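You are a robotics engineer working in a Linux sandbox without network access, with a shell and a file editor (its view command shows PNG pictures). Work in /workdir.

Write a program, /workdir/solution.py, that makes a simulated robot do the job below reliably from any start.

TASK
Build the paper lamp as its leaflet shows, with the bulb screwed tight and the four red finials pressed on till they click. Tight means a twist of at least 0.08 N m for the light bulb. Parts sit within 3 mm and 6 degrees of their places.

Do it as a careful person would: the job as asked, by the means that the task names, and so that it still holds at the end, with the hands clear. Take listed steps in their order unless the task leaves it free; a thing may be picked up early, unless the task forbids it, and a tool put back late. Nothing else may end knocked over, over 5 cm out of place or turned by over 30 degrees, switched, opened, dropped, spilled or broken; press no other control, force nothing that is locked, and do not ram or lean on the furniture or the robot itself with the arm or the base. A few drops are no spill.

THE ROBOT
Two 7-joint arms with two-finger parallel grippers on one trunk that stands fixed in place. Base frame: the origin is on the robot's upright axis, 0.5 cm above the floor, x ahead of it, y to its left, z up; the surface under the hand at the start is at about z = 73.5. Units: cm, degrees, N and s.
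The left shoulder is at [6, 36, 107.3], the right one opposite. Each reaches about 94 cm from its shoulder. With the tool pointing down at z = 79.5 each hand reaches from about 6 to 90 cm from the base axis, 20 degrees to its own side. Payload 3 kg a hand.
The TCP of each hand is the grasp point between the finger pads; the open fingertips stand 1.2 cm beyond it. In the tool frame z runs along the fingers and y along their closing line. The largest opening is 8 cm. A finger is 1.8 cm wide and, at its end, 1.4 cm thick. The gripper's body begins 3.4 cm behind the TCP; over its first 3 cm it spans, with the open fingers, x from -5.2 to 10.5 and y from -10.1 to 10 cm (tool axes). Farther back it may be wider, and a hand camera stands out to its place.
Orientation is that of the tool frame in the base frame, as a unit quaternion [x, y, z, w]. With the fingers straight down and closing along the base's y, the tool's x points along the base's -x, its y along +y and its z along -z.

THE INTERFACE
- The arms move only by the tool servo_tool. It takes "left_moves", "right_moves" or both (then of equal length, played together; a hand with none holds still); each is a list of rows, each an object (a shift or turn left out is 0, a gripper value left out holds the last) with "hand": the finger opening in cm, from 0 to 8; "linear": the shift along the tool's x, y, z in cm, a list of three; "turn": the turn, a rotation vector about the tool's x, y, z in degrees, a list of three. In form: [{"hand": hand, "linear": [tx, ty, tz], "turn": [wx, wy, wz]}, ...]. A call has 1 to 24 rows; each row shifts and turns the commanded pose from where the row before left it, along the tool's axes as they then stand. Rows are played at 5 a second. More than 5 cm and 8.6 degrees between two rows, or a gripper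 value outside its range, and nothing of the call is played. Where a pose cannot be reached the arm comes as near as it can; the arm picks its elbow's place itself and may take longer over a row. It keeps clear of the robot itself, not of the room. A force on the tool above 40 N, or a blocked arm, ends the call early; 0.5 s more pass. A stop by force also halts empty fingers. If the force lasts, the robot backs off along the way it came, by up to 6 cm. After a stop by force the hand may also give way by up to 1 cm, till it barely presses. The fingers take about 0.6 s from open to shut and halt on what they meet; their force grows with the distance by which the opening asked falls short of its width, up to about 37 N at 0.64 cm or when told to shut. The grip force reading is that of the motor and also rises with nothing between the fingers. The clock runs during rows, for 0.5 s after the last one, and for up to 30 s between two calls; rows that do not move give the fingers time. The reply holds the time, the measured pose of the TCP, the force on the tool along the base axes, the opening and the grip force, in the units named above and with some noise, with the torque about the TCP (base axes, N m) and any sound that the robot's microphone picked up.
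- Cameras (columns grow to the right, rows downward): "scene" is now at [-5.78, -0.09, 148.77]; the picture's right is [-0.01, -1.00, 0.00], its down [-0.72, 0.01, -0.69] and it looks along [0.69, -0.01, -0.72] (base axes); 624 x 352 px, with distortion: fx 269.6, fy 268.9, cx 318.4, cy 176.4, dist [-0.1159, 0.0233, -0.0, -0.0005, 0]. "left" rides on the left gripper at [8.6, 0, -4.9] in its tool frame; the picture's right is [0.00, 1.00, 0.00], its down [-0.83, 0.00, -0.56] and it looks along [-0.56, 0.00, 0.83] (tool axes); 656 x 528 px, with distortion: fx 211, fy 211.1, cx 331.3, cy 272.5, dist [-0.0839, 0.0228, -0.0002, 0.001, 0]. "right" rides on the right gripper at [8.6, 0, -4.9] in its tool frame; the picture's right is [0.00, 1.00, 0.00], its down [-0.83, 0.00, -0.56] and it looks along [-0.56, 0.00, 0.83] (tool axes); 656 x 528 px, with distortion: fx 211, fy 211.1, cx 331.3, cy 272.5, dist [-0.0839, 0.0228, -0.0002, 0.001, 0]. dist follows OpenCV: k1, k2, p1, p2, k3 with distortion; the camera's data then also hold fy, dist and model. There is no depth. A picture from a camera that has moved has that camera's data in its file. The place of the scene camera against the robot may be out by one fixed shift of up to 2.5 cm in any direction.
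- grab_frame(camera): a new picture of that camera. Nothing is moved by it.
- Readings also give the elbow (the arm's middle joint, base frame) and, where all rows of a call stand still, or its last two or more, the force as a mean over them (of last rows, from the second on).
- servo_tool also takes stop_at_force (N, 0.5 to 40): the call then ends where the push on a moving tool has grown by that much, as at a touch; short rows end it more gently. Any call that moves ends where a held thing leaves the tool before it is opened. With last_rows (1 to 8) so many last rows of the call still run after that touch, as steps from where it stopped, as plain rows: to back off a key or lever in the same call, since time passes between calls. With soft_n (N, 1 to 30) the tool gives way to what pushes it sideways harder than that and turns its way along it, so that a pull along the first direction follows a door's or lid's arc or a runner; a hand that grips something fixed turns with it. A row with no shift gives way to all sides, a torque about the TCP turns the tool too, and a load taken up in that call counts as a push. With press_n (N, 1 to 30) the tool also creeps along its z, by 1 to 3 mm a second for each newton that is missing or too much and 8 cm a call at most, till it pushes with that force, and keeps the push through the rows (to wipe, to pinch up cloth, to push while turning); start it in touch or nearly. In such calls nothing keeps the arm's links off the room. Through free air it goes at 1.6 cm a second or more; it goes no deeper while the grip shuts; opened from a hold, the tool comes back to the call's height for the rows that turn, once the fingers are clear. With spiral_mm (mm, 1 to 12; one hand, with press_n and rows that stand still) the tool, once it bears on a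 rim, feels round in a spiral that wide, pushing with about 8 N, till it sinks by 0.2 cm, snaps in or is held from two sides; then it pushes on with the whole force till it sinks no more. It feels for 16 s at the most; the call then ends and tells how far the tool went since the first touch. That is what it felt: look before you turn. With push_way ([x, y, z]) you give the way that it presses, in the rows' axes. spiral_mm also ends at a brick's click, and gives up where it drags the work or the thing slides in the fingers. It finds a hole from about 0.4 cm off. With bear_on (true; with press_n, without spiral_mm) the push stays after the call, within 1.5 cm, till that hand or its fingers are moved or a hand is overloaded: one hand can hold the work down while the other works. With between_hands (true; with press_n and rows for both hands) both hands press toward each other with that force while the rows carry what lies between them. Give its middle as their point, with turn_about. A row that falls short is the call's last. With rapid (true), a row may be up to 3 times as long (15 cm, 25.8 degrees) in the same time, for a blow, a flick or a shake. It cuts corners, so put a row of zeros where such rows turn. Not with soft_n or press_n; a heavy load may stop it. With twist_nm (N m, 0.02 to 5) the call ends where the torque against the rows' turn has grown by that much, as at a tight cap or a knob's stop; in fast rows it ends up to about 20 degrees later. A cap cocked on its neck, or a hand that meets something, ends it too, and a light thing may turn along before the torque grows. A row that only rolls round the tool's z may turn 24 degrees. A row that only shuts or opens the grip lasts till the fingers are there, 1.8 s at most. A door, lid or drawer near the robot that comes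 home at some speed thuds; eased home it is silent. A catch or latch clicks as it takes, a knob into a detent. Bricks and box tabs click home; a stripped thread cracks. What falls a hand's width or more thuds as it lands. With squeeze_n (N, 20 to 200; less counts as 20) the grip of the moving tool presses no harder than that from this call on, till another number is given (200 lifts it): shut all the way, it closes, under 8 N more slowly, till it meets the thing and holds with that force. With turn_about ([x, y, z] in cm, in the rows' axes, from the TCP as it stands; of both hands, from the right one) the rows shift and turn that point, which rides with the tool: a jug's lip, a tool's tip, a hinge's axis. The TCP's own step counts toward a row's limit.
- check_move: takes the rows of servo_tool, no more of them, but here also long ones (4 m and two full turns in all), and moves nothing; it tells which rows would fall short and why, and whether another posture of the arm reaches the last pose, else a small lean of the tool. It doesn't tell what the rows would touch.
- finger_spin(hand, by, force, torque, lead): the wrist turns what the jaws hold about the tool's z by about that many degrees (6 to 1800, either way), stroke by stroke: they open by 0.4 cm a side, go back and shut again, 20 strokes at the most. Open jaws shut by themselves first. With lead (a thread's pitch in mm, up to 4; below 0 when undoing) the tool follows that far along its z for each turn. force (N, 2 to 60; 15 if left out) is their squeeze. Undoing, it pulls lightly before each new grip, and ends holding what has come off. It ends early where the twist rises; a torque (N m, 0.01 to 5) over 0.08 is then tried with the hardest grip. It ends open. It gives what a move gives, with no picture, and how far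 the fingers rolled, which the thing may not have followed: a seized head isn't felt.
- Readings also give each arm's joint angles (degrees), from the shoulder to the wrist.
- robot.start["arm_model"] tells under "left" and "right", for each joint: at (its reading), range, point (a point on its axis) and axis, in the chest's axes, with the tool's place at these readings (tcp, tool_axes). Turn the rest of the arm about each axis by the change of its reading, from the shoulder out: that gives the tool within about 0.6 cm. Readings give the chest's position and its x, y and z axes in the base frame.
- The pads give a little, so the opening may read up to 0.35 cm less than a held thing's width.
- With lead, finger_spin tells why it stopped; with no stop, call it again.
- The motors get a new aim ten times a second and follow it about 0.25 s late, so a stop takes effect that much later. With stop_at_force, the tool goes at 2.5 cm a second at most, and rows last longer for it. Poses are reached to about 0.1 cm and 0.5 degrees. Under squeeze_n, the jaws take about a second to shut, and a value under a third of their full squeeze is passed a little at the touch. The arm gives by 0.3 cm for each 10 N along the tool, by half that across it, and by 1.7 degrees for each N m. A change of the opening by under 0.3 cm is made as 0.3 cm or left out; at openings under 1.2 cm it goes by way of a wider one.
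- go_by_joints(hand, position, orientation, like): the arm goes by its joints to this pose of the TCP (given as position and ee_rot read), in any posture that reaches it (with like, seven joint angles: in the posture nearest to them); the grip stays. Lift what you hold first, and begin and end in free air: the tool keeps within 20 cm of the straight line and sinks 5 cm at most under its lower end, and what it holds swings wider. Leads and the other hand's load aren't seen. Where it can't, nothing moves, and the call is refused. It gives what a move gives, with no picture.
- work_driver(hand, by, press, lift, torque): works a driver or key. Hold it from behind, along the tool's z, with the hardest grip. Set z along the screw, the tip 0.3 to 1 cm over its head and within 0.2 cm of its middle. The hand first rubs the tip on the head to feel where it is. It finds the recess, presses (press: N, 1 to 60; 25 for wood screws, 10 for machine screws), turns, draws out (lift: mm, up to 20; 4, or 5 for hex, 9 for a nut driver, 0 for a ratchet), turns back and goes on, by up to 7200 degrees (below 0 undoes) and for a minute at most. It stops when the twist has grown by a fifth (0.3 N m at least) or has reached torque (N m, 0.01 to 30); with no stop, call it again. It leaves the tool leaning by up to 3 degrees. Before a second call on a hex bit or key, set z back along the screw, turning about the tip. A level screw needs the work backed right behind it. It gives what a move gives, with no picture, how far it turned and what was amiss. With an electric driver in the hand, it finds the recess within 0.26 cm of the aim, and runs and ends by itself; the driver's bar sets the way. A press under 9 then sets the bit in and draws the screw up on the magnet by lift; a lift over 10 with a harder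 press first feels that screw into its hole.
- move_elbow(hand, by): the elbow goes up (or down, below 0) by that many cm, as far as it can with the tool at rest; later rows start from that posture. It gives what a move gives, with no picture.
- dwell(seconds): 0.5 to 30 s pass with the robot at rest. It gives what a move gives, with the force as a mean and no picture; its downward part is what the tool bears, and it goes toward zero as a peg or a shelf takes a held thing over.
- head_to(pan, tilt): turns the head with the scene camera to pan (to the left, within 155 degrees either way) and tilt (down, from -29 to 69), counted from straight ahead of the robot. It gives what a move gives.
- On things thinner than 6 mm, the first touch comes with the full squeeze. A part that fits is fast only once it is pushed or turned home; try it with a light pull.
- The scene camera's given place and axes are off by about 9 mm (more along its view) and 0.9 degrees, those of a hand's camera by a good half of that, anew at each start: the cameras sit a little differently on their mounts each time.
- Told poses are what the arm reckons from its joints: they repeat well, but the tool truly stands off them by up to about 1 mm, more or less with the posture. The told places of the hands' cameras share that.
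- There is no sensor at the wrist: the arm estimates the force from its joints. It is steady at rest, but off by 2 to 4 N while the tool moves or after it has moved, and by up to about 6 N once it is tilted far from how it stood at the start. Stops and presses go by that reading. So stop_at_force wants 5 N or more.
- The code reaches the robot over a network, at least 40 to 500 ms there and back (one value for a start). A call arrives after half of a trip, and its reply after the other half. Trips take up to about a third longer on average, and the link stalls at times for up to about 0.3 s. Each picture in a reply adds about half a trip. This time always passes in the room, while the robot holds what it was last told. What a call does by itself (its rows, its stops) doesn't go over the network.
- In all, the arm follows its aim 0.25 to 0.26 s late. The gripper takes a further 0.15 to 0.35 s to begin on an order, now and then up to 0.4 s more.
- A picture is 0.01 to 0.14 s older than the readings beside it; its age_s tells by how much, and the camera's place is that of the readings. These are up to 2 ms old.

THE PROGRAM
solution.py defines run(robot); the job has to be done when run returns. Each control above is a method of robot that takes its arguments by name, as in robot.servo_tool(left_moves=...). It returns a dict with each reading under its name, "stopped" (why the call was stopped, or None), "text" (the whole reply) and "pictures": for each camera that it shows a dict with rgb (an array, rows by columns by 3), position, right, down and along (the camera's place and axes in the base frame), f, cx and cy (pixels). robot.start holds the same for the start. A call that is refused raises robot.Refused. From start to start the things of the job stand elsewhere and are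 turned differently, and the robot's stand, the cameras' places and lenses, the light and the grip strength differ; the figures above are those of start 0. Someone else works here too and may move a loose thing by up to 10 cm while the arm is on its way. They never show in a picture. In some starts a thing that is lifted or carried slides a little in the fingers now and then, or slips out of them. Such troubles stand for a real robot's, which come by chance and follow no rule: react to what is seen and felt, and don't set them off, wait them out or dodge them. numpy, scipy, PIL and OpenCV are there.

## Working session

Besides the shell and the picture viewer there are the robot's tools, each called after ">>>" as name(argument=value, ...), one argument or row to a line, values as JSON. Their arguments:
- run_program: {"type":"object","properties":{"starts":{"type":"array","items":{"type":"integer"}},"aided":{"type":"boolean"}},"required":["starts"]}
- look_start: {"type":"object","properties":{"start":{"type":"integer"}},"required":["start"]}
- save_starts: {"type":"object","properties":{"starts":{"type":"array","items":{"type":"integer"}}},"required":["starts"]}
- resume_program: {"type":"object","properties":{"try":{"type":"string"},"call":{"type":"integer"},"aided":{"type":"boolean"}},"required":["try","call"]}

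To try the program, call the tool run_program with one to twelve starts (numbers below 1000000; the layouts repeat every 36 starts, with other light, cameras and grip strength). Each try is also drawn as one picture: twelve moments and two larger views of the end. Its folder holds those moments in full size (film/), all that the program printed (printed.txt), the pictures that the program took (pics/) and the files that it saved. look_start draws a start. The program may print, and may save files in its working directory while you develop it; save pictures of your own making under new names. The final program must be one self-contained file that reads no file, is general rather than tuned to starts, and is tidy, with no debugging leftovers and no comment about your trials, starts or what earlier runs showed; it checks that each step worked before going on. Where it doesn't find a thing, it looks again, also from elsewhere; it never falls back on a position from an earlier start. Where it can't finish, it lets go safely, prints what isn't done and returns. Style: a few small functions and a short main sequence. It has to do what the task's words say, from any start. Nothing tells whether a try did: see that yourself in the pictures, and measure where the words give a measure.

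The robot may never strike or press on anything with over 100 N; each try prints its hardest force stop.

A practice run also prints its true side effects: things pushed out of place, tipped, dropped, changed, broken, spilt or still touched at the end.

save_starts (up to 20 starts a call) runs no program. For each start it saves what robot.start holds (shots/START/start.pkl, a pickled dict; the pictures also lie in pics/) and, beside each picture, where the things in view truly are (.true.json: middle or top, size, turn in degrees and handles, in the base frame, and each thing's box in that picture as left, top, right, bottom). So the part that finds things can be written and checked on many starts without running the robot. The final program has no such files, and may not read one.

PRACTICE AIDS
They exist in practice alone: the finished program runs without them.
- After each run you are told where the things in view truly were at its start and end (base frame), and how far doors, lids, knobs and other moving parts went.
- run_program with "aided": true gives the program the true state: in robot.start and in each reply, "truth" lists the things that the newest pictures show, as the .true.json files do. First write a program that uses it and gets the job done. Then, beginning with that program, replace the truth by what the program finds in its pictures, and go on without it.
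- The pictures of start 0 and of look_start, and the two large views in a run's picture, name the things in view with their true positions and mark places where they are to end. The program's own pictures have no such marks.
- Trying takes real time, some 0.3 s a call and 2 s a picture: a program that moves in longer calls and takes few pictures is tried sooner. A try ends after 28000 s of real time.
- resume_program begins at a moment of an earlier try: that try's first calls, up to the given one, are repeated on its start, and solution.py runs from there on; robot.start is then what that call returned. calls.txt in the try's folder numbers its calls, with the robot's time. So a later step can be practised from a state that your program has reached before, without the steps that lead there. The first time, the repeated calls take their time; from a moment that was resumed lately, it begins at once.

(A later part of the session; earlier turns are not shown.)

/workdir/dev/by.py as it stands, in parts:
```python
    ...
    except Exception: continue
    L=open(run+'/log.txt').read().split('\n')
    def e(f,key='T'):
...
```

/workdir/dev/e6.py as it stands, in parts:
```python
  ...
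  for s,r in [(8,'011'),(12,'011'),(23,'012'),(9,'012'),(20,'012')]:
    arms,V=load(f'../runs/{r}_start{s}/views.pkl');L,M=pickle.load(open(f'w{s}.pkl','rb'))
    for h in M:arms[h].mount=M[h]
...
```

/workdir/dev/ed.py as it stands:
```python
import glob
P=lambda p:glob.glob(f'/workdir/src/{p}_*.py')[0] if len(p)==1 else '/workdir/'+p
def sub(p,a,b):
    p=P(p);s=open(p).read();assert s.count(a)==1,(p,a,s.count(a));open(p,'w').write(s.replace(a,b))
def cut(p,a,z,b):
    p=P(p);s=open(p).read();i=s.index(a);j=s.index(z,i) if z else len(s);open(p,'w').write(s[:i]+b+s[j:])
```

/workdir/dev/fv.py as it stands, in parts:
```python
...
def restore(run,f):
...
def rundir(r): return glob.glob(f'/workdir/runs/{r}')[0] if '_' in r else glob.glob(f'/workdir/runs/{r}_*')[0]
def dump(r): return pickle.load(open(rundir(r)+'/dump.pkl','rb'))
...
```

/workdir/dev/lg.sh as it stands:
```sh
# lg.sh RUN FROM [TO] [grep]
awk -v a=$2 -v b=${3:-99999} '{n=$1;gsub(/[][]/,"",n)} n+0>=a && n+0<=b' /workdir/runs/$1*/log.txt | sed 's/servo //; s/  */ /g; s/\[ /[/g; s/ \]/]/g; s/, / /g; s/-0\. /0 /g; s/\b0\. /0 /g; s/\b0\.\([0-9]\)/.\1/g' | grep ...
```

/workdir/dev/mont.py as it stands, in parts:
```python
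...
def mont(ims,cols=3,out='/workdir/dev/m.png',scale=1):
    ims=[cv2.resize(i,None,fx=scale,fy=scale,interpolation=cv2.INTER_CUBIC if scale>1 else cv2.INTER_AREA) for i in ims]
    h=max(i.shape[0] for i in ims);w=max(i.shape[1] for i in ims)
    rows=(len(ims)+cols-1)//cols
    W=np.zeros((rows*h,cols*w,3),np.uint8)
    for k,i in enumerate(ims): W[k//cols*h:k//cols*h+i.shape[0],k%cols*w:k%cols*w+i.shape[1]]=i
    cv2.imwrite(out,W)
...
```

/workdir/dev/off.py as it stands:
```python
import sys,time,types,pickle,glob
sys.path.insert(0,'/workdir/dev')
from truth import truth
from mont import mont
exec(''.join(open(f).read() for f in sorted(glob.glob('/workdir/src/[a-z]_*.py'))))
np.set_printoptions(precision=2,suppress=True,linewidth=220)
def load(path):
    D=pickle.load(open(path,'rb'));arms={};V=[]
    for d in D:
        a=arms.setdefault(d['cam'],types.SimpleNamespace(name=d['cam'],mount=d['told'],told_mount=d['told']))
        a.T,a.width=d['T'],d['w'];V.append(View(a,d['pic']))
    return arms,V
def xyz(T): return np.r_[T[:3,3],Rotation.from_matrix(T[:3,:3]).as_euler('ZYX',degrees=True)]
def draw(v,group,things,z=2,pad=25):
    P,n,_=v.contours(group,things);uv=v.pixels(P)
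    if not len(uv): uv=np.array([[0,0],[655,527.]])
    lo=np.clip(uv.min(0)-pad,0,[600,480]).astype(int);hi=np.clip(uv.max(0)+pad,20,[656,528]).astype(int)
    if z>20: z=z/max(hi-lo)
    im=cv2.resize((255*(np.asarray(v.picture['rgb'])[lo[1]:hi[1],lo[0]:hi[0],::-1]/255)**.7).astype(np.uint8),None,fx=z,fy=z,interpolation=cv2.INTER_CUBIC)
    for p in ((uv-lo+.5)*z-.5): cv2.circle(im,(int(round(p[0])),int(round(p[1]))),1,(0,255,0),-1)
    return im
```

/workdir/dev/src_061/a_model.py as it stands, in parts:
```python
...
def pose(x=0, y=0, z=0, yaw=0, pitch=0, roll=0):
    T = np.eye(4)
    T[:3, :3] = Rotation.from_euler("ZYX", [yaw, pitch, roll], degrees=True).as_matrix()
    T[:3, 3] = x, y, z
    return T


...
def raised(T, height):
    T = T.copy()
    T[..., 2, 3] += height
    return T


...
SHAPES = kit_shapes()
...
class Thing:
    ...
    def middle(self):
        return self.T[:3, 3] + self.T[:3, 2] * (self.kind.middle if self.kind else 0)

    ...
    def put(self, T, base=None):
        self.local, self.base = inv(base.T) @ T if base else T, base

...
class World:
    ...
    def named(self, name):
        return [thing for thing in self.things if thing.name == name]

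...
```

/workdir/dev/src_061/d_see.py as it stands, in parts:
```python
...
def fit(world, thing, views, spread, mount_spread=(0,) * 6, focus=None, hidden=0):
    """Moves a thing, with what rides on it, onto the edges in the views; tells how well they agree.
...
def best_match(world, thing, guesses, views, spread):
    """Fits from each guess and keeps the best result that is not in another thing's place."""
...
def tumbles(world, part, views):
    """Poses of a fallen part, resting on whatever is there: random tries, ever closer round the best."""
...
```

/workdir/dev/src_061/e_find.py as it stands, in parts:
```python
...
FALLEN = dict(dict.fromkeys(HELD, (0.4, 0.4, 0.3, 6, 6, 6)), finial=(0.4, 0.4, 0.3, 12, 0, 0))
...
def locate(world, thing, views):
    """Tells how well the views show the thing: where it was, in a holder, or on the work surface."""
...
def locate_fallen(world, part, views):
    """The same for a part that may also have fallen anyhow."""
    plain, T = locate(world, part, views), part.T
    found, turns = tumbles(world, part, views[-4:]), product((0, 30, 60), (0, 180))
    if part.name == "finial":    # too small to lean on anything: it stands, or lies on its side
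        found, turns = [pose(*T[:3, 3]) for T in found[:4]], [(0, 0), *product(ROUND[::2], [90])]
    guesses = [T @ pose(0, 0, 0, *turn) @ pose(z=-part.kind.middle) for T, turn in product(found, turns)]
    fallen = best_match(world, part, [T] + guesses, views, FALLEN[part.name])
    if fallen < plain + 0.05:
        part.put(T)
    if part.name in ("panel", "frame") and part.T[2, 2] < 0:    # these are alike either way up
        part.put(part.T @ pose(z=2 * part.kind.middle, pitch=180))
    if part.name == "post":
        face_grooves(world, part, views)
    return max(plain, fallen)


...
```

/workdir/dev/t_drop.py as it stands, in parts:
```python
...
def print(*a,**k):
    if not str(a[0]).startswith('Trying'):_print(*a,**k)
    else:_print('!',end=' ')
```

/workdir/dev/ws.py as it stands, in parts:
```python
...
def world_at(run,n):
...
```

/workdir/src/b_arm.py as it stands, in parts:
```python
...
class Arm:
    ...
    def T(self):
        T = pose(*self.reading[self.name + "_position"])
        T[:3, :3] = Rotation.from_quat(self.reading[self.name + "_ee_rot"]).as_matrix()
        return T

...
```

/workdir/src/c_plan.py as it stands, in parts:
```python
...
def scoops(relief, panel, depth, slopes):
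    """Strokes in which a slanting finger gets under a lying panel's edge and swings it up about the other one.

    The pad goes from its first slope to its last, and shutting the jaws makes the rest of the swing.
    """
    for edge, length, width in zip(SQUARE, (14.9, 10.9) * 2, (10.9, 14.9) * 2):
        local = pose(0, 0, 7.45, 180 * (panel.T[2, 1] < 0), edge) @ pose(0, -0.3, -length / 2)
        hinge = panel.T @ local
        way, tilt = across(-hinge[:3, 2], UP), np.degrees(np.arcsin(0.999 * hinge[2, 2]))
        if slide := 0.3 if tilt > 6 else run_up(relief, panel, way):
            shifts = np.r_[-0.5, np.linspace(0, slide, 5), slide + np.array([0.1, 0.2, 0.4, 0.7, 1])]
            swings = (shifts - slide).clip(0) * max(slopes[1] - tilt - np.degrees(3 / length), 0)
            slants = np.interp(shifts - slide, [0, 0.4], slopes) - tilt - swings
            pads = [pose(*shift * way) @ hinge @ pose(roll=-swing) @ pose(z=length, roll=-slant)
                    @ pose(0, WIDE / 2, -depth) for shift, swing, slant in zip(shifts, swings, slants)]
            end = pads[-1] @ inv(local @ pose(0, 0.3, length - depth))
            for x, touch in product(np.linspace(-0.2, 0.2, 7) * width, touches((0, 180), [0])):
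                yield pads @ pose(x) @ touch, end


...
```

View /workdir/runs/062_start238/film.png

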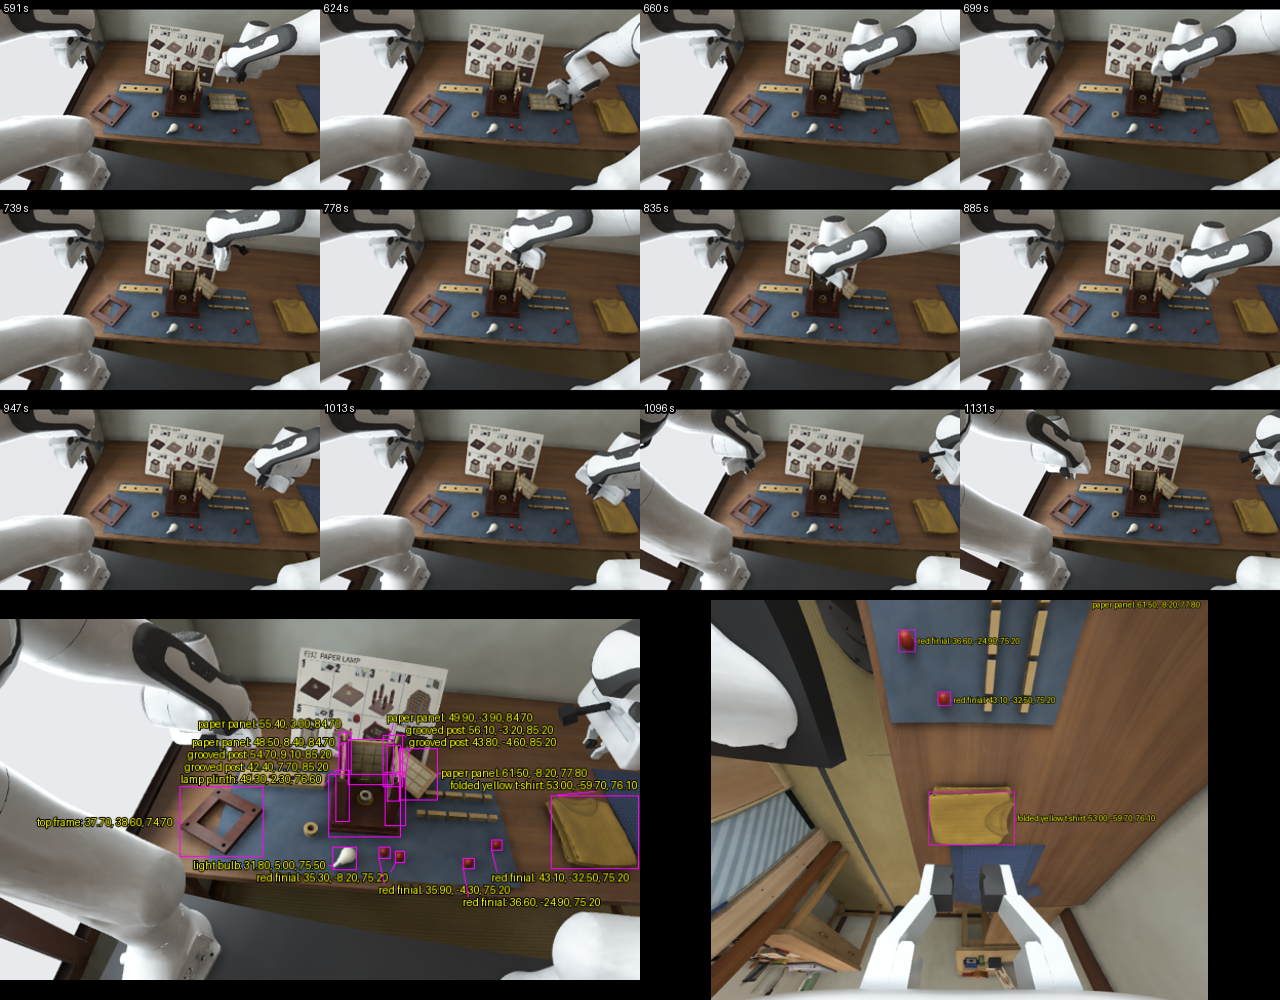

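```bash
cd /workdir/dev; cat > q.py <<'E'
from ws import *
w,R,F,S=world_at('062_start238',321)
p=[p for p in w.named('panel') if p.held][0];print(inv(p.local).round(2))
E
python3 q.py; cat ../src/d_see.py
```

```text
[[ 1.   -0.   -0.   -0.05]
 [ 0.    1.   -0.   -0.04]
 [ 0.    0.    1.   -0.75]
 [ 0.    0.    0.    1.  ]]
# ---------------------------------------------------------------- seeing

class View:
    def __init__(self, arm, picture):
        self.arm, self.tool, self.picture = arm, arm.T, picture
        self.own_boxes = HAND.boxes + [box + [[-0.3], [0.3]] for box in fingers(arm.width).boxes]
        self.rgb = cv2.GaussianBlur(np.float32(picture["rgb"]), (0, 0), 0.7)
        slope = (cv2.Sobel(self.rgb, -1, 1, 0) + 1j * cv2.Sobel(self.rgb, -1, 0, 1)) / 8
        doubled = (slope ** 2).sum(2)
        doubled /= np.sqrt(abs(doubled) + 1e-6)
        self.edges = np.dstack([doubled.real, doubled.imag]) / (2 + 1.5 * np.percentile(abs(doubled), 25))

    @property
    def T(self):
        return self.tool @ self.arm.mount

    def pixels(self, points):
        x, y, z = np.moveaxis(apply(inv(self.T), points), -1, 0)
        x, y = (x / z.clip(0.1)).clip(-3, 3), (y / z.clip(0.1)).clip(-3, 3)
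        k1, k2, p1, p2, _ = self.picture["dist"]
        r = x * x + y * y
        bend = 1 + k1 * r + k2 * r * r + 2 * p1 * y + 2 * p2 * x
        return np.stack([self.picture["f"] * (x * bend + p2 * r) + self.picture["cx"],
                         self.picture["fy"] * (y * bend + p1 * r) + self.picture["cy"]], -1)

    def sees(self, points, things):
        """Which points are in the picture and hidden by none of the things, nor by the hand."""
        pixels = self.pixels(points)
        seen = ((pixels > 4) & (pixels < np.array(self.rgb.shape[1::-1]) - 5)).all(1)
        for T, boxes in [(self.tool, self.own_boxes)] + [(t.T, t.shape.boxes) for t in things]:
            eye = apply(inv(T), self.T[None, :3, 3]).T
            rays = apply(inv(T), points[seen]).T.copy() - eye + 1e-9
            clear, reach, skin = True, 1 / rays, 0.4 / norm(rays, axis=0)
            for low, high in boxes:
                a, b = (low[:, None] + 0.03 - eye) * reach, (high[:, None] - 0.03 - eye) * reach
                enter, leave = np.minimum(a, b).max(0), np.maximum(a, b).min(0)
                clear = clear & ((enter > leave) | (leave < 0) | (np.minimum(leave, enter + skin) > 1))
            seen[seen] = clear
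        return seen

    def contours(self, group, things):
        """Points of the group at which the picture should show an edge, its normals, and weights.

        Edges that run close beside others blur into them and count for little.
        """
        found = []
        for thing in group:
            skin = thing.shape.skin
            sight = unit(skin[:, :3] - apply(inv(thing.T), self.T[None, :3, 3]))
            rim = abs(dot(sight, skin[:, 3:])) < 0.05
            lines = np.r_[thing.shape.edges,
                          np.c_[skin[rim, :3], np.cross(sight[rim], skin[rim, 3:]), np.ones(rim.sum())]]
            found.append(np.c_[apply(thing.T, lines[:, :3]), lines[:, 3:6] @ thing.T[:3, :3].T, lines[:, 6]])
        lines = np.concatenate(found)
        points, ways, weights = np.split(lines[self.sees(lines[:, :3], things)], [3, 6], 1)
        pixels = self.pixels(points)
        normals = unit(self.pixels(points + 0.01 * ways) - pixels)[:, ::-1] * [1, -1]
        pairs = i, j = KDTree(pixels).query_pairs(4.5, output_type="ndarray").T
        beside = norm(np.cross(points[i] - points[j], ways[i]), axis=1) > 0.3
        weights[pairs[:, beside & (abs(dot(normals[i], normals[j])) > 0.85)]] *= 0.1
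        some = np.unique(pixels // 3 @ [1, 1000], return_index=True)[1]
        return points[some], normals[some], weights[some]

    def profiles(self, points, normals):
        """How strong an edge runs across each normal, at each of the OFFSETS from its point."""
        places = np.float32(self.pixels(points)[:, None] + OFFSETS[:, None] * normals[:, None])
        edges = cv2.remap(self.edges, places, None, cv2.INTER_CUBIC) if len(points) else places
        return dot(edges, np.c_[normals ** 2 @ [1, -1], 2 * normals.prod(1)][:, None]).clip(0)

    def colours(self, points):
        return cv2.remap(self.rgb, np.float32(self.pixels(points)), None, cv2.INTER_LINEAR)


def coloured(name, rgb):
    """Which of these colours such a thing may have."""
    red, green, blue = np.moveaxis(np.log(rgb + 3), -1, 0)
    return COLOURS[name](red - green, blue - green) if name in COLOURS else blue - red < 0.08


COLOURS = dict(board=lambda red, blue: blue - red > 0.1,
               bulb=lambda red, blue: (abs(red) < 0.13) & (blue > -0.22) & (blue - red < 0.13),
               finial=lambda red, blue: red > 0.62,
               leaflet=lambda red, blue: red < 0.62)
OFFSETS = np.arange(-24, 24.1, 0.5)    # pixels


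def peaks(profiles):
    """The edges in the profiles: how sure each is (0 to 1), and its exact offset."""
    before, after = np.roll(profiles, 1, 1), np.roll(profiles, -1, 1)
    sure = profiles ** 4 / (profiles ** 4 + 1) * ((profiles >= before) & (profiles > after))
    sure[:, [0, -1]] = 0
    before, after = np.roll(profiles, 2, 1), np.roll(profiles, -2, 1)
    return sure, OFFSETS + (0.5 * (after - before) / (2 * profiles - before - after).clip(1e-3)).clip(-1, 1)


def coarse_change(slopes, sure):
    """Tries random changes, ever closer round the best, for the one that meets the most edges."""
    some = RANDOM.permutation(len(slopes))[:600]
    slopes, sure, best = slopes[some], sure[some], np.zeros((1, slopes.shape[1]))
    for scale in (1.2, 0.5, 0.25, 0.12, 0.06):
        tries = np.r_[best, RANDOM.choice(best, 1500) + RANDOM.normal(0, scale, (1500, slopes.shape[1]))]
        width = 1.5 + 0.4 * scale * np.median(norm(slopes, axis=1))
        near = np.max([np.roll(sure, k, 1) * np.exp(-(k / width) ** 2) for k in range(-12, 13)], 0)
        index = (2 * (tries @ slopes.T - OFFSETS[0]) + 0.5).clip(0, len(OFFSETS) - 1).astype(int)
        score = near[np.arange(len(near)), index].mean(1) - 0.004 * dot(tries, tries)
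        best = tries[np.argsort(-score)[:12]]
    return best[0]


def fine_change(slopes, sure, offsets, expected, so_far):
    """Least squares on the edges nearest to those expected, and how many points lie on an edge."""
    rows = np.arange(len(slopes))
    for window in (2, 2, 1.5, 1.2, 1, 1):
        weights = sure / (1 + ((offsets - expected[:, None]) / window) ** 2) ** 2
        nearest = weights.argmax(1)
        weighted = slopes.T * weights[rows, nearest]
        change = np.linalg.solve(weighted @ slopes + np.eye(len(so_far)),
                                 weighted @ offsets[rows, nearest] - so_far)
        expected = slopes @ change
    return change, weights[rows, nearest].sum()


def fit(world, thing, views, spread, mount_spread=(0,) * 6, focus=None, hidden=0):
    """Moves a thing, with what rides on it, onto the edges in the views; tells how well they agree.

    The spread says how far x, y, z, yaw, pitch and roll may be off. With a mount spread, the place
    of the views' camera on its hand is corrected as well. Edges near a focus count the most.
    The less there is to be seen of the thing, the nearer the result comes to `hidden`.
    """
    group = [thing] + [t for t in world.things if t.base is thing]
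    spreads, so_far, arm = np.r_[spread, mount_spread], np.zeros(12), views[0].arm
    about = lambda frame, change: frame @ pose(*change) @ inv(frame)
    pivot = thing.pivot()
    hiding = [t for t in world.things if t is not thing] + [thing] * bool(len(thing.shape.edges))
    for turn in range(3):
        seen = []
        for view in views:
            points, normals, weights = view.contours(group, hiding)
            nudges = np.array([about(view.T, -d[6:]) @ about(pivot, d[:6]) for d in np.diag(spreads) / 100])
            slopes = 100 * dot(view.pixels(apply(nudges, points)) - view.pixels(points), normals).T
            if focus is not None:
                weights = weights * 5 / (1 + norm(points - focus, axis=1, keepdims=True) ** 2 / 25) ** 2
            if len(points) > 5:
                sure, offsets = peaks(view.profiles(points, normals))
                seen.append((slopes, sure * weights, offsets, weights))
        if not seen:
            return hidden
        together = [np.concatenate(column) for column in zip(*seen)]
        expected = [0 * slopes[:, 0] if turn else slopes @ coarse_change(slopes, sure / weights.mean())
                    for slopes, sure, _, weights in (seen if any(mount_spread) else [together])]
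        change, hits = fine_change(*together[:3], np.concatenate(expected), so_far)
        so_far += change
        thing.put(about(pivot, change[:6] * spread) @ thing.T, thing.base)
        arm.mount = arm.mount @ pose(*change[6:] * mount_spread)
    return (hits + 8 * hidden) / (together[3].sum() + 8)


def match(world, thing, views, spread):
    """Fits a thing, and tells from 0 to 1 how well both its edges and its colour agree."""
    agreement = fit(world, thing, views, spread)
    core, others = apply(thing.T, thing.shape.core), [t for t in world.things if t is not thing]
    right = np.concatenate([coloured(thing.name, view.colours(core[None]))[0, view.sees(core, others)]
                            for view in views])
    return agreement * (right.sum() + 0.25) / (len(right) + 0.5)


def best_match(world, thing, guesses, views, spread):
    """Fits from each guess and keeps the best result that is not in another thing's place."""
    results = [(0, thing.T)]
    for T in guesses:
        thing.put(T, thing.base)
        results.append((match(world, thing, views, spread) * vacant(world, thing, thing), thing.T))
    score, T = max(results, key=lambda result: result[0])
    thing.put(T, thing.base)
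    return score


def sightings(world, thing, views, yaws):
    """Poses on the work surface at which the views show the thing's colour and outline, best first."""
    cell, lying = 0.4, thing.kind.lying if thing.kind else pose()
    boxes = [apply(lying, corners_of(box)) for box in thing.shape.boxes]
    grid = np.dstack(np.mgrid[-40:40:cell, -64:64:cell])
    points = apply(world.board.T, np.dstack([grid, np.full(grid.shape[:2], np.mean(boxes, (0, 1))[2])]))
    region = np.ones(grid.shape[:2], bool)
    if thing is not world.board:
        region = (abs(grid - [4, 0]) < [23, 52]).all(2)
        region &= Relief(world, thing).depth(points[:, :, None], 0.2) < 0
    votes, counts = np.zeros((2, *region.shape), np.float32)
    others = [t for t in world.things if t not in (thing, world.board) and t.base is not thing]
    for view in views:
        seen = region.copy()
        seen[region] = view.sees(points[region], others)
        votes += seen * (2.0 * coloured(thing.name, view.colours(points)) - 1)
        counts += seen
    if thing.name not in COLOURS:    # wood is as brown as the table round the board
        votes *= (abs(grid) < [17, 38]).all(2)
    scores = np.array([cv2.filter2D(votes / (counts + 0.5), -1, footprint(boxes, yaw, cell),
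                                    borderType=cv2.BORDER_CONSTANT) for yaw in yaws])
    best, turn, found = scores.max(0), scores.argmax(0), []
    while best.max() > 0.4 * scores.max() > 0 and len(found) < 6:
        at = np.unravel_index(best.argmax(), best.shape)
        z = 0 if thing is world.board or (abs(grid[at]) < (17.3, 38.3)).all() else TABLE
        found.append(world.board.T @ pose(*grid[at], z, yaws[turn[at]]) @ lying)
        best[norm(grid - grid[at], axis=2) < np.abs(boxes).max()] = 0
    return found


def novelties(world, part, view):
    """Maps of what the other things do not explain: the part's colour, and edges of eight directions."""
    others = [thing for thing in world.things if thing is not part]
    known, patterned = np.zeros((2, *view.rgb.shape[:2]), np.uint8)
    known[tuple(np.int32(view.pixels(view.contours(others, others)[0])).T[::-1])] = 1
    for thing in others:
        if thing.name in ("panel", "leaflet", part.name):
            outline = cv2.convexHull(np.int32(view.pixels(apply(thing.T, thing.shape.cloud(4)))))
            cv2.fillConvexPoly(patterned, outline, 1)
    edges = (norm(view.edges, axis=2) > 1.5) & (cv2.dilate(known, np.ones((7, 7))) + patterned == 0)
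    distances = [cv2.distanceTransform(np.uint8(~edges | (unit(view.edges) @ way < 0.85)), cv2.DIST_L2, 3)
                 for way in circle(1, count=8)]
    return cv2.blur(np.where(patterned, 0.3, coloured(part.name, view.rgb)), (9, 9)), np.dstack(distances)


def likeness(view, maps, T, marks, core, blur):
    """How well a shape's marks (point, direction) and its core, at poses T, meet a view's novelties."""
    at = lambda pixels: tuple(np.int32(pixels[..., 1 - i]).clip(0, view.rgb.shape[i] - 1) for i in (0, 1))
    pixels = view.pixels(apply(T, marks[:, :3]))
    ways = (view.pixels(apply(T, marks[:, :3] + 0.1 * marks[:, 3:6])) - pixels) @ [1j, -1]
    distances = maps[1][*at(pixels), np.int32(np.angle(ways ** 2) * 4 / np.pi + 8.5) % 8]
    return maps[0][at(view.pixels(apply(T, core)))].mean(-1), (1 / (1 + (distances / blur) ** 2)).mean(-1)


def tumbles(world, part, views):
    """Poses of a fallen part, resting on whatever is there: random tries, ever closer round the best."""
    shape, middle, relief = part.shape, part.kind.middle * UP, Relief(world, part)
    marks = RANDOM.choice(shape.edges if len(shape.edges) else shape.skin, 30)[:, :6] - [*middle, 0, 0, 0]
    maps, best = [novelties(world, part, view) for view in views], np.tile(pose(*part.middle), (200, 1, 1))
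    for size in (10, 6, 3, 2, 1.5, 1, 0.6, 0.3):
        T = np.tile(best[np.arange(200) % 130], (120, 1, 1, 1))
        turns = Rotation.from_rotvec(RANDOM.normal(0, size / 6, (119 * 200, 3))).as_matrix()
        T[1:, :, :3, :3] @= turns.reshape(119, 200, 3, 3)
        T[1:, :, :2, 3] += RANDOM.normal(0, size, (119, 200, 2))
        T = raised(T, relief.depth(apply(T, marks[:, :3]), 0))
        colour, outline = np.mean([likeness(view, found, T, marks, shape.core - middle, 2 + 4 * min(size, 3))
                                   for view, found in zip(views, maps)], 0)
        score = colour * outline ** bool(len(shape.edges))
        best = T[score.argmax(0), range(200)][np.argsort(-score.max(0))]
    ends = apply(best, [[0, 0, 2], [0, 0, -2]]).reshape(200, 6)
    return [T for i, T in enumerate(best) if (norm(ends[:i] - ends[i], axis=1) > 1.5).all()][:10]


def footprint(boxes, yaw, cell):
    """A filter for the top view of the boxes: it adds up to 1 within them, and to -0.5 round them."""
    corners = apply(pose(yaw=yaw), boxes)[..., 1::-1] / cell
    half = int(abs(corners).max()) + 6
    inside = np.zeros((2 * half + 1,) * 2, np.float32)
    for box in corners:
        cv2.fillConvexPoly(inside, cv2.convexHull(np.int32(box + half + 0.5)), 1)
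    around = cv2.dilate(inside, np.ones((9, 9))) - cv2.dilate(inside, np.ones((3, 3)))
    return inside / inside.sum() - 0.5 * around / around.sum()
```

```bash
cd /workdir/dev; python3 - <<'E'
from ed import *
sub('c','''inv(local @ pose(0, 0.3, length - depth))''','''pose(z=depth - length / 2, pitch=edge % 180) @ pose(z=-7.45)''')
sub('c','''        local = pose(0, 0, 7.45, 180 * (panel.T[2, 1] < 0), edge) @ pose(0, -0.3, -length / 2)
        hinge = panel.T @ local
''','''        hinge = panel.T @ pose(0, 0, 7.45, 180 * (panel.T[2, 1] < 0), edge) @ pose(0, -0.3, -length / 2)
''')
E
cat tail.py; ls; sh lg.sh 062 370 500 "LOCATE"; sed -n 1,40p fv.py
```

```text
# ======================= development logging (not part of the program)
import pickle as _pk, traceback as _tb, time as _time
import warnings as _w;_w.filterwarnings('ignore',message='Gimbal')
np.set_printoptions(precision=2, suppress=True, linewidth=220)
_L=open('log.txt','w');_F=[];_S={};_G=dict(n=0,pics=0,w=None,clock=0)
def _log(*a): print(f"[{_G['n']}]",*a,file=_L,flush=True)
def _xyz(T): return np.r_[T[:3,3],Rotation.from_matrix(T[:3,:3]).as_euler('ZYX',degrees=True)]
class _Robot:
    def __init__(s,r): s.r=r;s.start=dict(r.start);s.Refused=r.Refused
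    def __getattr__(s,name):
        def f(**k):
            if _G['w'] and _G['w'].plinth in _G['w'].things:_S[_G['n']]=_state(_G['w'])
            rep=getattr(s.r,name)(**k);_G['n']+=1;_G['clock']=rep.get('clock',_G['clock'])
            if name=='grab_frame':
                p=rep['pictures'][k['camera']];p['id']=_G['n'];cv2.imwrite(f"v{_G['n']}.jpg",np.asarray(p['rgb'])[...,::-1],[cv2.IMWRITE_JPEG_QUALITY,98,cv2.IMWRITE_JPEG_SAMPLING_FACTOR,0x111111])
                if 'truth' in rep:_S[('truth',_G['n'])]=rep['truth']
            else:
                h=k.get('hand') or ('left' if 'left_moves' in k else 'right')
                extra={a:b for a,b in rep.items() if not a.startswith(('left','right','chest','head','stopped')) and a not in('text','pictures','clock','truth','stopped')}
                _log(name[:5],h[0],f"t{_G['clock']:.0f}",len(k.get(h+'_moves',[])),k.get('stop_at_force',''),rep.get(h+'_position'),'F',rep.get(h+'_contact_force'),'w',rep.get(h+'_grip_width'),'j3',rep.get(h+'_joint angles',[0]*3)[2],(rep.get('stopped') or '').replace('stopped in ','').replace('the force on the tool changed by as much','F').replace(' hand)',')')[:28],extra or '',f"gap{_G['st'].part.T[2,3]-_G['st'].place.T[2,3]:.2f}" if k.get('stop_at_force') and 'st' in _G and _G['st'].part.held else '')
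            return rep
        return f
def _state(w):
    ix=lambda b:None if b is None else b.name if isinstance(b,Arm) else w.things.index(b)
    return dict(things=[(t.name,t.local.copy(),ix(t.base),(t.lost,t.done)) for t in w.things],arms=[{k:v for k,v in vars(a).items() if k in('mount','told_mount','opening','parked')} for a in w.arms])
_fit=fit
def fit(world,thing,views,spread,*a,**k):
    T0=thing.T.copy();P=thing.pivot();others=[(t.name,t.T.copy(),t.base is thing) for t in world.things if t is not thing]
    vs=[dict(pic={x:y for x,y in v.picture.items() if x!='rgb'},T=v.tool,w=v.width,cam=v.arm.name,mount=v.arm.mount) for v in views]
    r=_fit(world,thing,views,spread,*a,**k)
    _F.append(dict(name=thing.name,T0=T0,T=thing.T.copy(),spread=spread,held=isinstance(thing.base,Arm),others=others,views=vs,r=r))
    if not _G.get('q'):_log(f'   fit#{len(_F)-1}',thing.name,'held'*isinstance(thing.base,Arm),len(views),f'{r:.2f}',_xyz(inv(P)@thing.T@inv(T0)@P))
    return r
_vi=View.__init__
def _v2(s,arm,p): _vi(s,arm,p);s.width=arm.width
View.__init__=_v2
_transfer=transfer
def transfer(world,st):
    _S[_G['n']]=_state(world);ln=lambda T:round(np.degrees(np.arccos(min(1,-T[2,2]))))
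    m=f"{st.part.name[:4]}@{_G['n']}{st.arm.name[0]}{ln(st.part.T@st.grasp)}/{ln(st.place.T@st.grasp)}"+'*'*(not st.place.seated);_G['st']=st
    _log('=====',m,world.on_board(st.part.T),'->',world.on_board(st.place.T),'grasp',_xyz(st.grasp@DOWN).round(1))
    _transfer(world,st)
_search=search
def search(world,thing):
    try:_search(world,thing)
    finally:
        tr=[t for k in list(_S)[::-1] if isinstance(k,tuple) and k[1]>_G['n']-9 for t in _S[k] if thing.name in t['name']]
        c=apply(thing.T,[[0,0,dict(finial=1.25,post=9.45,panel=7.45,frame=.7,bulb=3.29,plinth=2.58,board=0)[thing.name]]])[0]
        t=min(tr,key=lambda t:norm(t['centre']-c)) if tr else None
        _log('SEARCHED',thing.name,'LOST'*thing.lost,world.on_board(pose(*c)),f'tilt{np.degrees(np.arccos(thing.T[2,2].clip(-1,1))):.0f}',t and f"err {norm(t['centre']-c):.1f} true tilt {t['tilt']}")
_lf=locate_fallen
def locate_fallen(world,part,views):
    n=len(_F);_G['q']=1;r=_lf(world,part,views);_G['q']=0;del _F[n+1:];_log('LOCATE',f'#{n}',part.name,len(views),f'{r:.2f}');return r
_push=push;SHAPES['wall']=SHAPES['room']
def push(world,st):
    _log('===== SLIDE',st.part.name,st.arm.name,world.on_board(pose(*st.part.middle)),'->',world.on_board(pose(*st.place.middle)));_push(world,st)
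_survey=survey
def survey(w):
    _G['w']=w
    if not _RESUME: return _survey(w)
    n,S=_pk.loads(_RESUME);_G['n']+=n
    w.things=[Thing(a,b) for a,b,_,_ in S['things']];A={a.name:a for a in w.arms}
    for t,(_,_,b,seat) in zip(w.things,S['things']): t.base=None if b is None else A.get(b) or w.things[b];t.lost,t.done=seat if isinstance(seat,tuple) else (False,seat is not None)
    w.board,w.plinth=w.named('board')[0],w.named('plinth')[0]
    for a,d in zip(w.arms,S['arms']): vars(a).update(d);a.load=next((t for t in w.things if t.base is a),None)
class Trouble(Exception):
    def __init__(s,m): super().__init__(m);_log('TROUBLE',m,[f.name for f in _tb.extract_stack()[-6:-1]])
_run=run
def run(robot):
    r=_Robot(robot);t0=_time.process_time()
    if _RESUME: r.start['pictures']={h:r.grab_frame(camera=h)['pictures'][h] for h in('left','right')}
    try: _run(r)
    except Exception as e: _log(_tb.format_exc());print('\nEXC',repr(e)[:200],[f'{f.name}:{f.lineno}' for f in _tb.extract_tb(e.__traceback__)][-4:])
    print(f"END calls {_G['n']} clock {_G['clock']:.0f} cpu {_time.process_time()-t0:.0f}")
    _pk.dump((_F,_S),open('dump.pkl','wb'))
M5.pkl
all.txt
ba.py
base0.py
bs.py
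build.py
bulbs.pkl
by.py
c1.py
c2.py
c3.py
c4.py
c5.py
cal.pkl
col.py
e1.py
e10.py
e11.py
e2.py
e3.py
e4.py
e5.py
e6.py
e7.py
e8.py
e9.py
ed.py
er.py
ev.py
f_with_draw_near.txt
final_048.py
final_050.py
fv.py
g1.py
geo.py
gp.py
h1.py
ins.py
k1.py
kin.py
lay.py
lf.py
lg.sh
m.png
m1.py
m2.py
m3.py
m4.py
m5.py
m6.py
m7.py
mk.py
ml.npy
mont.py
off.py
p1.txt
p2.txt
p3.py
p4.py
p5.py
p6.py
p7.py
plantest.py
pt.sh
q.py
q1.py
q2.py
q3.py
q4.py
q5.py
s1.py
s2.py
s3.py
s4.py
s5.py
s6.py
sc1.py
sc2.py
sc3.py
sh1.py
show.sh
sl.py
src_036
src_043
src_047
src_048
src_050
src_061
st.py
t_collect.py
t_drop.py
t_fine.py
t_gb.py
t_grid.py
t_o.py
t_p.py
t_q.py
t_r.py
t_s.py
t_t.py
t_u.py
t_v.py
t_x.py
t_y.py
tail.py
tr.py
truth.py
v1.py
w12.pkl
w20.pkl
w23.pkl
w8.pkl
w9.pkl
ws.py
z.png
[373] LOCATE #7 panel 4 .41
[396] LOCATE #8 panel 8 .31
[410] LOCATE #9 panel 12 .32
[429] LOCATE #10 panel 16 .35
[447] LOCATE #11 panel 20 .29
[472] LOCATE #12 panel 24 .24
[490] LOCATE #13 panel 28 .26
"""fv.py RUN fit#... : overlays of logged fits (red = before, green = after)"""
from off import *
def restore(run,f):
    arms={};V=[]
    for d in f['views']:
        a=arms.setdefault(d['cam'],FakeArm(d['cam']));a.T,a.width,a.mount=d['T'],d['w'],d['mount']
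        V.append(View(a,dict(d['pic'],rgb=cv2.imread(f"{run}/v{d['pic']['id']}.jpg")[...,::-1])))
    t=Thing(f['name'],f['T0'])
    if f['held']:t.put(f['T0'],a)
    w=World.__new__(World);w.things=[t];w.arms=list(arms.values())
    for n,T,r in f['others']:
        o=Thing(n,T);w.things.append(o)
        if r:o.put(T,t)
    w.board=w.named('board')[0];w.plinth=(w.named('plinth')+[None])[0]
    return w,t,V
class FakeArm(Arm):
    T=width=None
    def __init__(s,n):s.name=n
def rundir(r): return glob.glob(f'/workdir/runs/{r}')[0] if '_' in r else glob.glob(f'/workdir/runs/{r}_*')[0]
def dump(r): return pickle.load(open(rundir(r)+'/dump.pkl','rb'))
if __name__=='__main__':
    ims=[];size=int(sys.argv[1])
    for k in sys.argv[2:]:
        if k.startswith('0') or '_' in k: run=rundir(k);F,S=dump(k);continue
        full=k.endswith('f');f=F[int(k.rstrip('f'))];w,t,V=restore(run,f);t.put(f['T'],t.base)
        g=w.things if full else [t]+[o for o in w.things if o.base is t]
        im=draw(V[-1],g,w.things,size);cv2.putText(im,f"{k} {f['r']:.2f}",(3,14),0,.5,(0,255,255));ims.append(im)
    mont(ims,min(len(ims),1400//size))
```

```bash
cd /workdir/dev; cat > q.py <<'E'
from fv import *
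SHAPES['wall']=SHAPES['room']
run=rundir('062');F,S=dump('062')
for k in (7,8,9):
    w,t,V=restore(run,F[k])
    # truth guesses
    G=[pose(61.5,-8.2,77.8,y,0,r)@pose(pitch=p)@pose(z=-7.45) for y in (151,-29) for r in (104,76) for p in (0,)]
    G=[g@pose(z=7.45)@pose(yaw=a)@pose(z=-7.45) for g in G for a in (-8,0,8)]
    s=best_match(w,t,G,V,FALLEN['panel']);print(k,'true',round(s,2),t.middle.round(1),round(fit(w,t,V,FALLEN['panel']),2))
    if k==8:
        ims=[draw(v,[t],w.things,330) for v in V];mont(ims,4)
    Tt=t.T
    t.put(F[k]['T0']);locate(w,t,V);print('plain',t.middle.round(1))
    fo=tumbles(w,t,V[-4:]);print([tuple(T[:3,3].round().astype(int).tolist()) for T in fo])
E
python3 q.py
```

```text
7 true 0.78 [61.4 -8.2 77.8] 0.78
plain [61.1 -8.2 74.4]
[(60, -8, 81), (61, -7, 79), (60, -9, 80), (60, -9, 79)]
8 true 0.78 [61.5 -8.2 77.8] 0.79
plain [60.7 -8.9 74.4]
[(53, 37, 80), (57, 30, 81), (53, 38, 79), (52, 37, 79), (57, 32, 80), (58, 27, 81), (55, 38, 80), (54, 37, 81), (56, 36, 81), (61, 40, 75)]
9 true 0.76 [61.5 -8.2 77.8] 0.77
plain [60.8 -8.9 74.4]
[(27, 3, 81), (27, 5, 79), (29, -10, 79), (28, -1, 79), (28, -3, 79), (28, 0, 79), (28, -5, 79), (28, -4, 79), (29, -6, 79), (28, -10, 79)]
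```

View /workdir/dev/m.png

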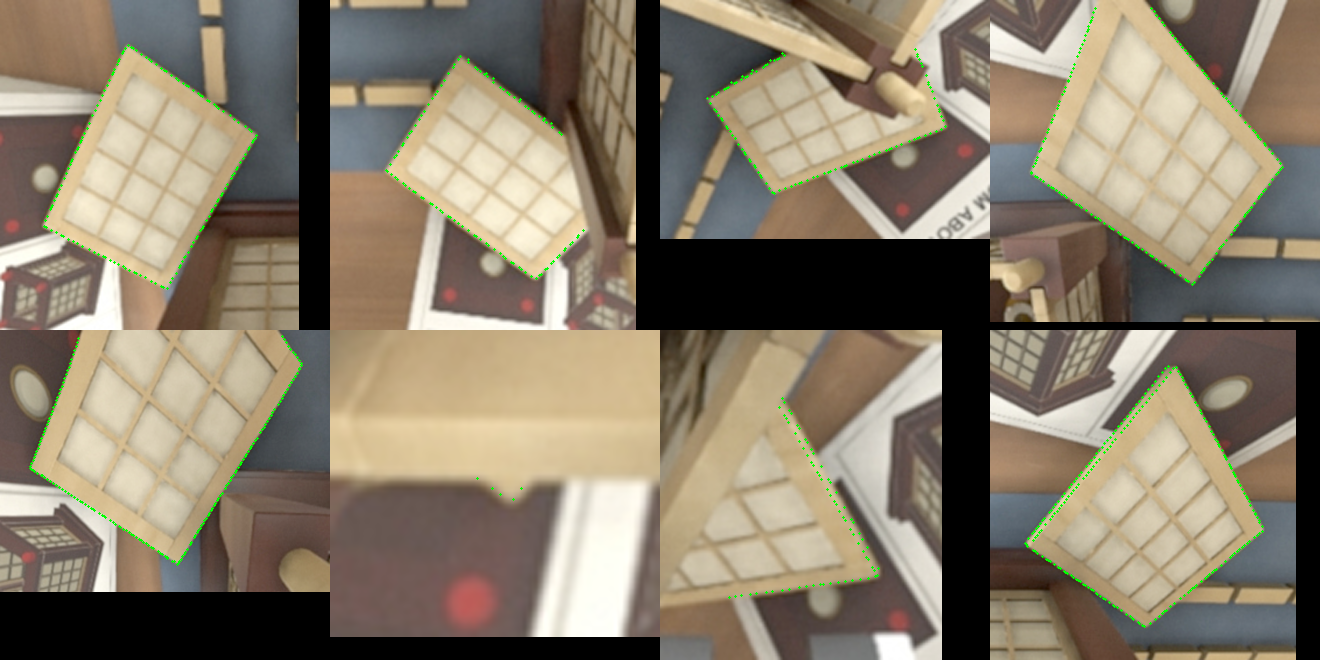

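```bash
cd /workdir/dev; cat lf.py; grep -c LOCATE ../runs/*/log.txt | grep -v ':0' | sed 's/..\/runs\///; s/\/log.txt//' | tr '\n' ' '; grep -E "SEARCHED panel" ../runs/*/log.txt | sed 's/..\/runs\///; s/\/log.txt//; s/  */ /g; s/SEARCHED panel//' | cut -c1-90 | tail -60
```

```text
"""lf.py RUN fit# ... : replays locate_fallen"""
from fv import *
from er import MID
def case(run,k,show=True):
    F,S=dump(run);f=F[k];w,t,V=restore(rundir(run),f);t0=time.time();r=locate_fallen(w,t,V)
    tr=[x for v in f['views'] for x in S.get(('truth',v['pic']['id']),[]) if t.name in x['name']]
    tr=[x for x in tr if all(norm(x['centre']-apply(o.T,[[0,0,MID[t.name]]])[0])>1.3 for o in w.named(t.name) if o is not t)]
    c=apply(t.T,[[0,0,MID[t.name]]])[0];x=tr[-1] if tr else None
    print(run,k,t.name,len(V),f"r{r:.2f} tilt{np.degrees(np.arccos(t.T[2,2].clip(-1,1))):.0f}",x and f"true {w.on_board(pose(*x['centre'])).round(1)} {x['tilt']} err {norm(x['centre']-c):.1f}",f'{time.time()-t0:.0f}s',flush=True)
    v=max(V,key=lambda v:len(v.contours([t],[o for o in w.things if o is not t])[0]))
    im=draw(v,[t],[o for o in w.things if o is not t or len(t.shape.edges)],280,40);cv2.putText(im,f"{run[-2:]}#{k} {r:.2f}",(3,14),0,.5,(0,255,255));return im
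if __name__=='__main__':
    ims=[]
    for k in sys.argv[1:]:
        if '_' in k:run=k
        else:ims.append(case(run,int(k)))
    mont(ims,5)
036_start166:4 036_start167:12 036_start169:18 036_start171:18 036_start172:34 036_start173:11 038_start166:1 041_start166:5 045_start188:3 045_start192:8 045_start202:1 045_start204:76 045_start206:73 045_start209:4 047_start204:1 047_start215:1 049_start204:85 049_start212:3 049_start213:3 049_start215:1 049_start216:14 049_start218:18 051_start212:9 053_start212:3 055_start237:1 055_start238:1 055_start244:2 059_start244:2 061_start238:3 062_start238:8 036_start172:[881]  [-14.48 -23.97 0.3 ] tilt90 err 0.0 true tilt 90
036_start172:[921]  [-13. -24.27 0.3 ] tilt90 err 0.0 true tilt 90
036_start172:[947]  [-13.1 -25.4 0.29] tilt90 err 0.1 true tilt 90
036_start173:[607]  [ 4.18 -11.15 1.38] tilt83 err 0.1 true tilt 97
036_start173:[705]  [ 4.93 -10.55 1.31] tilt83 err 0.1 true tilt 97
036_start173:[745]  [ 6.03 -8.96 1.15] tilt83 err 0.1 true tilt 97
036_start173:[785]  [ 7.13 -7.53 1.01] tilt83 err 0.1 true tilt 97
036_start173:[820]  [ 8.49 -6.46 0.2 ] tilt90 err 0.1 true tilt 90
038_start166:[96]  [ -7.98 -16.35 0.25] tilt90 err 0.1 true tilt 90
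041_start166:[137]  [-11.78 -18.02 0.23] tilt90 err 0.1 true tilt 90
041_start166:[177]  [-11.47 -18. 0.23] tilt90 err 0.1 true tilt 90
041_start166:[219]  [-11.14 -17.99 0.25] tilt90 err 0.0 true tilt 90
041_start166:[260]  [-10.85 -17.98 0.24] tilt90 err 0.0 true tilt 90
041_start166:[300]  [-10.55 -17.95 0.23] tilt90 err 0.0 true tilt 90
049_start204:[356]  [ 0.57 -0.29 6.16] tilt90 err 0.1 true tilt 90
049_start204:[598]  LOST [ 3.83 -6.03 29.06] tilt0 err 19.9 true tilt 74
049_start204:[777]  LOST [ 2.07 -6.31 28.97] tilt2 err 19.8 true tilt 74
049_start204:[953]  LOST [ 1.47 -6.69 28.92] tilt5 err 19.8 true tilt 74
049_start204:[1120]  LOST [ 1.47 -6.69 28.92] tilt5 err 19.8 true tilt 74
049_start204:[1295]  LOST [ 1.33 -6.98 28.91] tilt7 err 19.8 true tilt 74
049_start204:[1468]  LOST [ 1.33 -6.98 28.91] tilt7 err 19.8 true tilt 74
049_start204:[1643]  LOST [ 1.31 -7.23 28.88] tilt9 err 19.9 true tilt 74
049_start204:[1817]  LOST [ 1.69 -7.5 28.86] tilt10 err 19.9 true tilt 74
049_start204:[1990]  LOST [ 1.69 -7.5 28.86] tilt10 err 19.9 true tilt 74
049_start204:[2162]  LOST [ 1.69 -7.5 28.86] tilt10 err 19.9 true tilt 74
049_start204:[2333]  LOST [ 1.69 -7.5 28.86] tilt10 err 19.9 true tilt 74
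049_start204:[2510]  LOST [ 1.51 -8.2 28.74] tilt15 err 19.9 true tilt 74
049_start212:[203]  [-3.96 -9.03 5.27] tilt90 err 0.2 true tilt 90
049_start212:[230]  [ -8.01 -20.99 1.71] tilt79 err 0.1 true tilt 78
049_start212:[345]  [ 5.49 -14.8 1.91] tilt90 err 0.1 true tilt 90
049_start213:[267]  [ 22.39 -16.15 -0.56] tilt90 err 19.1 true tilt 0
049_start213:[327]  [ -0.41 -16.18 2.28] tilt87 err 0.1 true tilt 88
049_start215:[217]  [ 1.68 -16.35 5.94] tilt78 err 0.4 true tilt 103
049_start216:[404]  LOST [-10.96 -12.01 42.64] tilt5 err 40.5 true tilt 2
049_start216:[523]  [22.37 -6.16 -0.52] tilt90 err 24.3 true tilt 2
049_start216:[562]  [ 10.43 -20.55 2.41] tilt90 err 0.1 true tilt 90
049_start218:[236]  [ 0.99 -10.08 6.86] tilt25 err 0.1 true tilt 25
049_start218:[373]  [22.38 -6.06 -0.48] tilt90 err 19.9 true tilt 24
049_start218:[634]  [ 10.6 -18.15 1.9 ] tilt90 err 0.1 true tilt 90
049_start218:[708]  [ 5.97 -28.16 7.46] tilt4 err 0.1 true tilt 4
049_start218:[774]  [ 5.98 -28.17 7.47] tilt4 err 0.1 true tilt 4
049_start218:[828]  [ 13.84 -28.07 6.29] tilt77 err 0.1 true tilt 103
049_start218:[876]  [ 4.55 -31.92 9.12] tilt1 err 0.1 true tilt 2
051_start212:[361]  [ 5.49 -14.81 1.87] tilt90 err 0.1 true tilt 90
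051_start212:[529]  [ 5.93 -24.25 2.25] tilt87 err 0.1 true tilt 93
051_start212:[681]  LOST [ 2.09 -24.37 5.92] tilt87 err 4.1 true tilt 93
053_start212:[566]  [ 16.63 -27.08 1.19] tilt83 err 0.1 true tilt 97
053_start212:[604]  [ 16.57 -27.38 0.3 ] tilt90 err 0.1 true tilt 90
053_start212:[629]  [ 16.57 -27.34 0.28] tilt90 err 0.1 true tilt 90
055_start237:[314]  [ 5.68 -21.91 1.86] tilt90 err 0.1 true tilt 90
055_start238:[305]  [ 5.56 -22.16 1.85] tilt90 err 0.1 true tilt 90
055_start244:[230]  [ 5.95 -16.67 7.36] tilt2 err 0.0 true tilt 2
055_start244:[350]  [ 6.04 -22.1 1.8 ] tilt90 err 0.0 true tilt 90
059_start244:[414]  [ 3.49 -22.44 1.8 ] tilt90 err 0.0 true tilt 90
059_start244:[481]  [ 7.49 -11.44 1.43] tilt81 err 0.0 true tilt 99
061_start238:[337]  [ 14.09 -39.88 0.77] tilt79 err 0.1 true tilt 79
061_start238:[371]  [ 16.31 -39.12 0.73] tilt79 err 0.1 true tilt 79
061_start238:[414]  [ 17.82 -39.93 0.02] tilt85 err 0.1 true tilt 85
062_start238:[343]  [ 4.61 -15.36 2.74] tilt83 err 0.1 true tilt 83
062_start238:[490]  LOST [ 4.55 -11.44 21.8 ] tilt130 err 12.4 true tilt 0
```

```bash
cd /workdir/dev; python3 - <<'E'
from ed import *
sub('d','best, turn, found = scores.max(0), scores','best, turn, found = scores.max(0) * region, scores')
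sub('e','''    fallen = best_match(world, part, [T] + guesses, views, FALLEN[part.name])
''','''    best_match(world, part, [T] + guesses, views, FALLEN[part.name])
    fallen = best_match(world, part, [raised(part.T, -sink) for sink in range(4)], views, FALLEN[part.name])
''')
E
sed -i '2a SHAPES["wall"]=SHAPES["room"]' lf.py
grep -B1 -E "SEARCHED panel +\[ ?22\.3" ../runs/049*/log.txt | grep LOCATE | sed 's/..\/runs\///'
export OMP_NUM_THREADS=1;  python3 lf.py 062_start238 7 7 7 8 9
```

```text
049_start213/log.txt-[267] LOCATE #99 panel 8 0.53
049_start216/log.txt-[523] LOCATE #114 panel 20 0.50
049_start218/log.txt-[373] LOCATE #112 panel 24 0.42
062_start238 7 panel 4 r0.78 tilt76 true [ 15.  -11.7   3.8] 104 err 0.1 12s
062_start238 7 panel 4 r0.39 tilt80 true [ 15.  -11.7   3.8] 104 err 1.4 10s
062_start238 7 panel 4 r0.43 tilt87 true [ 15.  -11.7   3.8] 104 err 0.9 14s
062_start238 8 panel 8 r0.34 tilt87 true [ 15.  -11.7   3.8] 104 err 3.6 17s
062_start238 9 panel 12 r0.28 tilt90 true [ 15.  -11.7   3.8] 104 err 35.1 24s
```

```bash
cd /workdir/dev; python3 - <<'E'
from ed import *
sub('e','''    best_match(world, part, [T] + guesses, views, FALLEN[part.name])
    fallen = best_match(world, part, [raised(part.T, -sink) for sink in range(4)], views, FALLEN[part.name])
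''','''    for scale in (1, 2, 1):
        fallen = best_match(world, part, [T] + guesses, views, scale * np.array(FALLEN[part.name]))
        guesses = [raised(part.T, height) for height in (-2, -1, 0, 0, 1, 2)]
''')
E
export OMP_NUM_THREADS=1;  python3 lf.py 062_start238 7 7 7 7 8 8 9 & python3 lf.py 049_start213 99 049_start216 114 049_start218 112 ; wait
```

```text
062_start238 7 panel 4 r0.78 tilt76 true [ 15.  -11.7   3.8] 104 err 0.1 13s
049_start213 99 panel 8 r0.52 tilt90 true [-38.8 -11.5 -71.7] 90 err 93.9 17s
062_start238 7 panel 4 r0.78 tilt76 true [ 15.  -11.7   3.8] 104 err 0.1 13s
062_start238 7 panel 4 r0.51 tilt73 true [ 15.  -11.7   3.8] 104 err 3.4 12s
049_start216 114 panel 20 r0.49 tilt90 true [-40.9 -58.1 -74.7] 90 err 118.5 27s
062_start238 7 panel 4 r0.76 tilt76 true [ 15.  -11.7   3.8] 104 err 0.1 13s
062_start238 8 panel 8 r0.78 tilt76 true [ 15.  -11.7   3.8] 104 err 0.1 18s
049_start218 112 panel 24 r0.39 tilt90 true [  5.1 -11.    8.1] 24 err 28.1 38s
062_start238 8 panel 8 r0.78 tilt76 true [ 15.  -11.7   3.8] 104 err 0.1 18s
062_start238 9 panel 12 r0.33 tilt89 true [ 15.  -11.7   3.8] 104 err 42.1 25s
```

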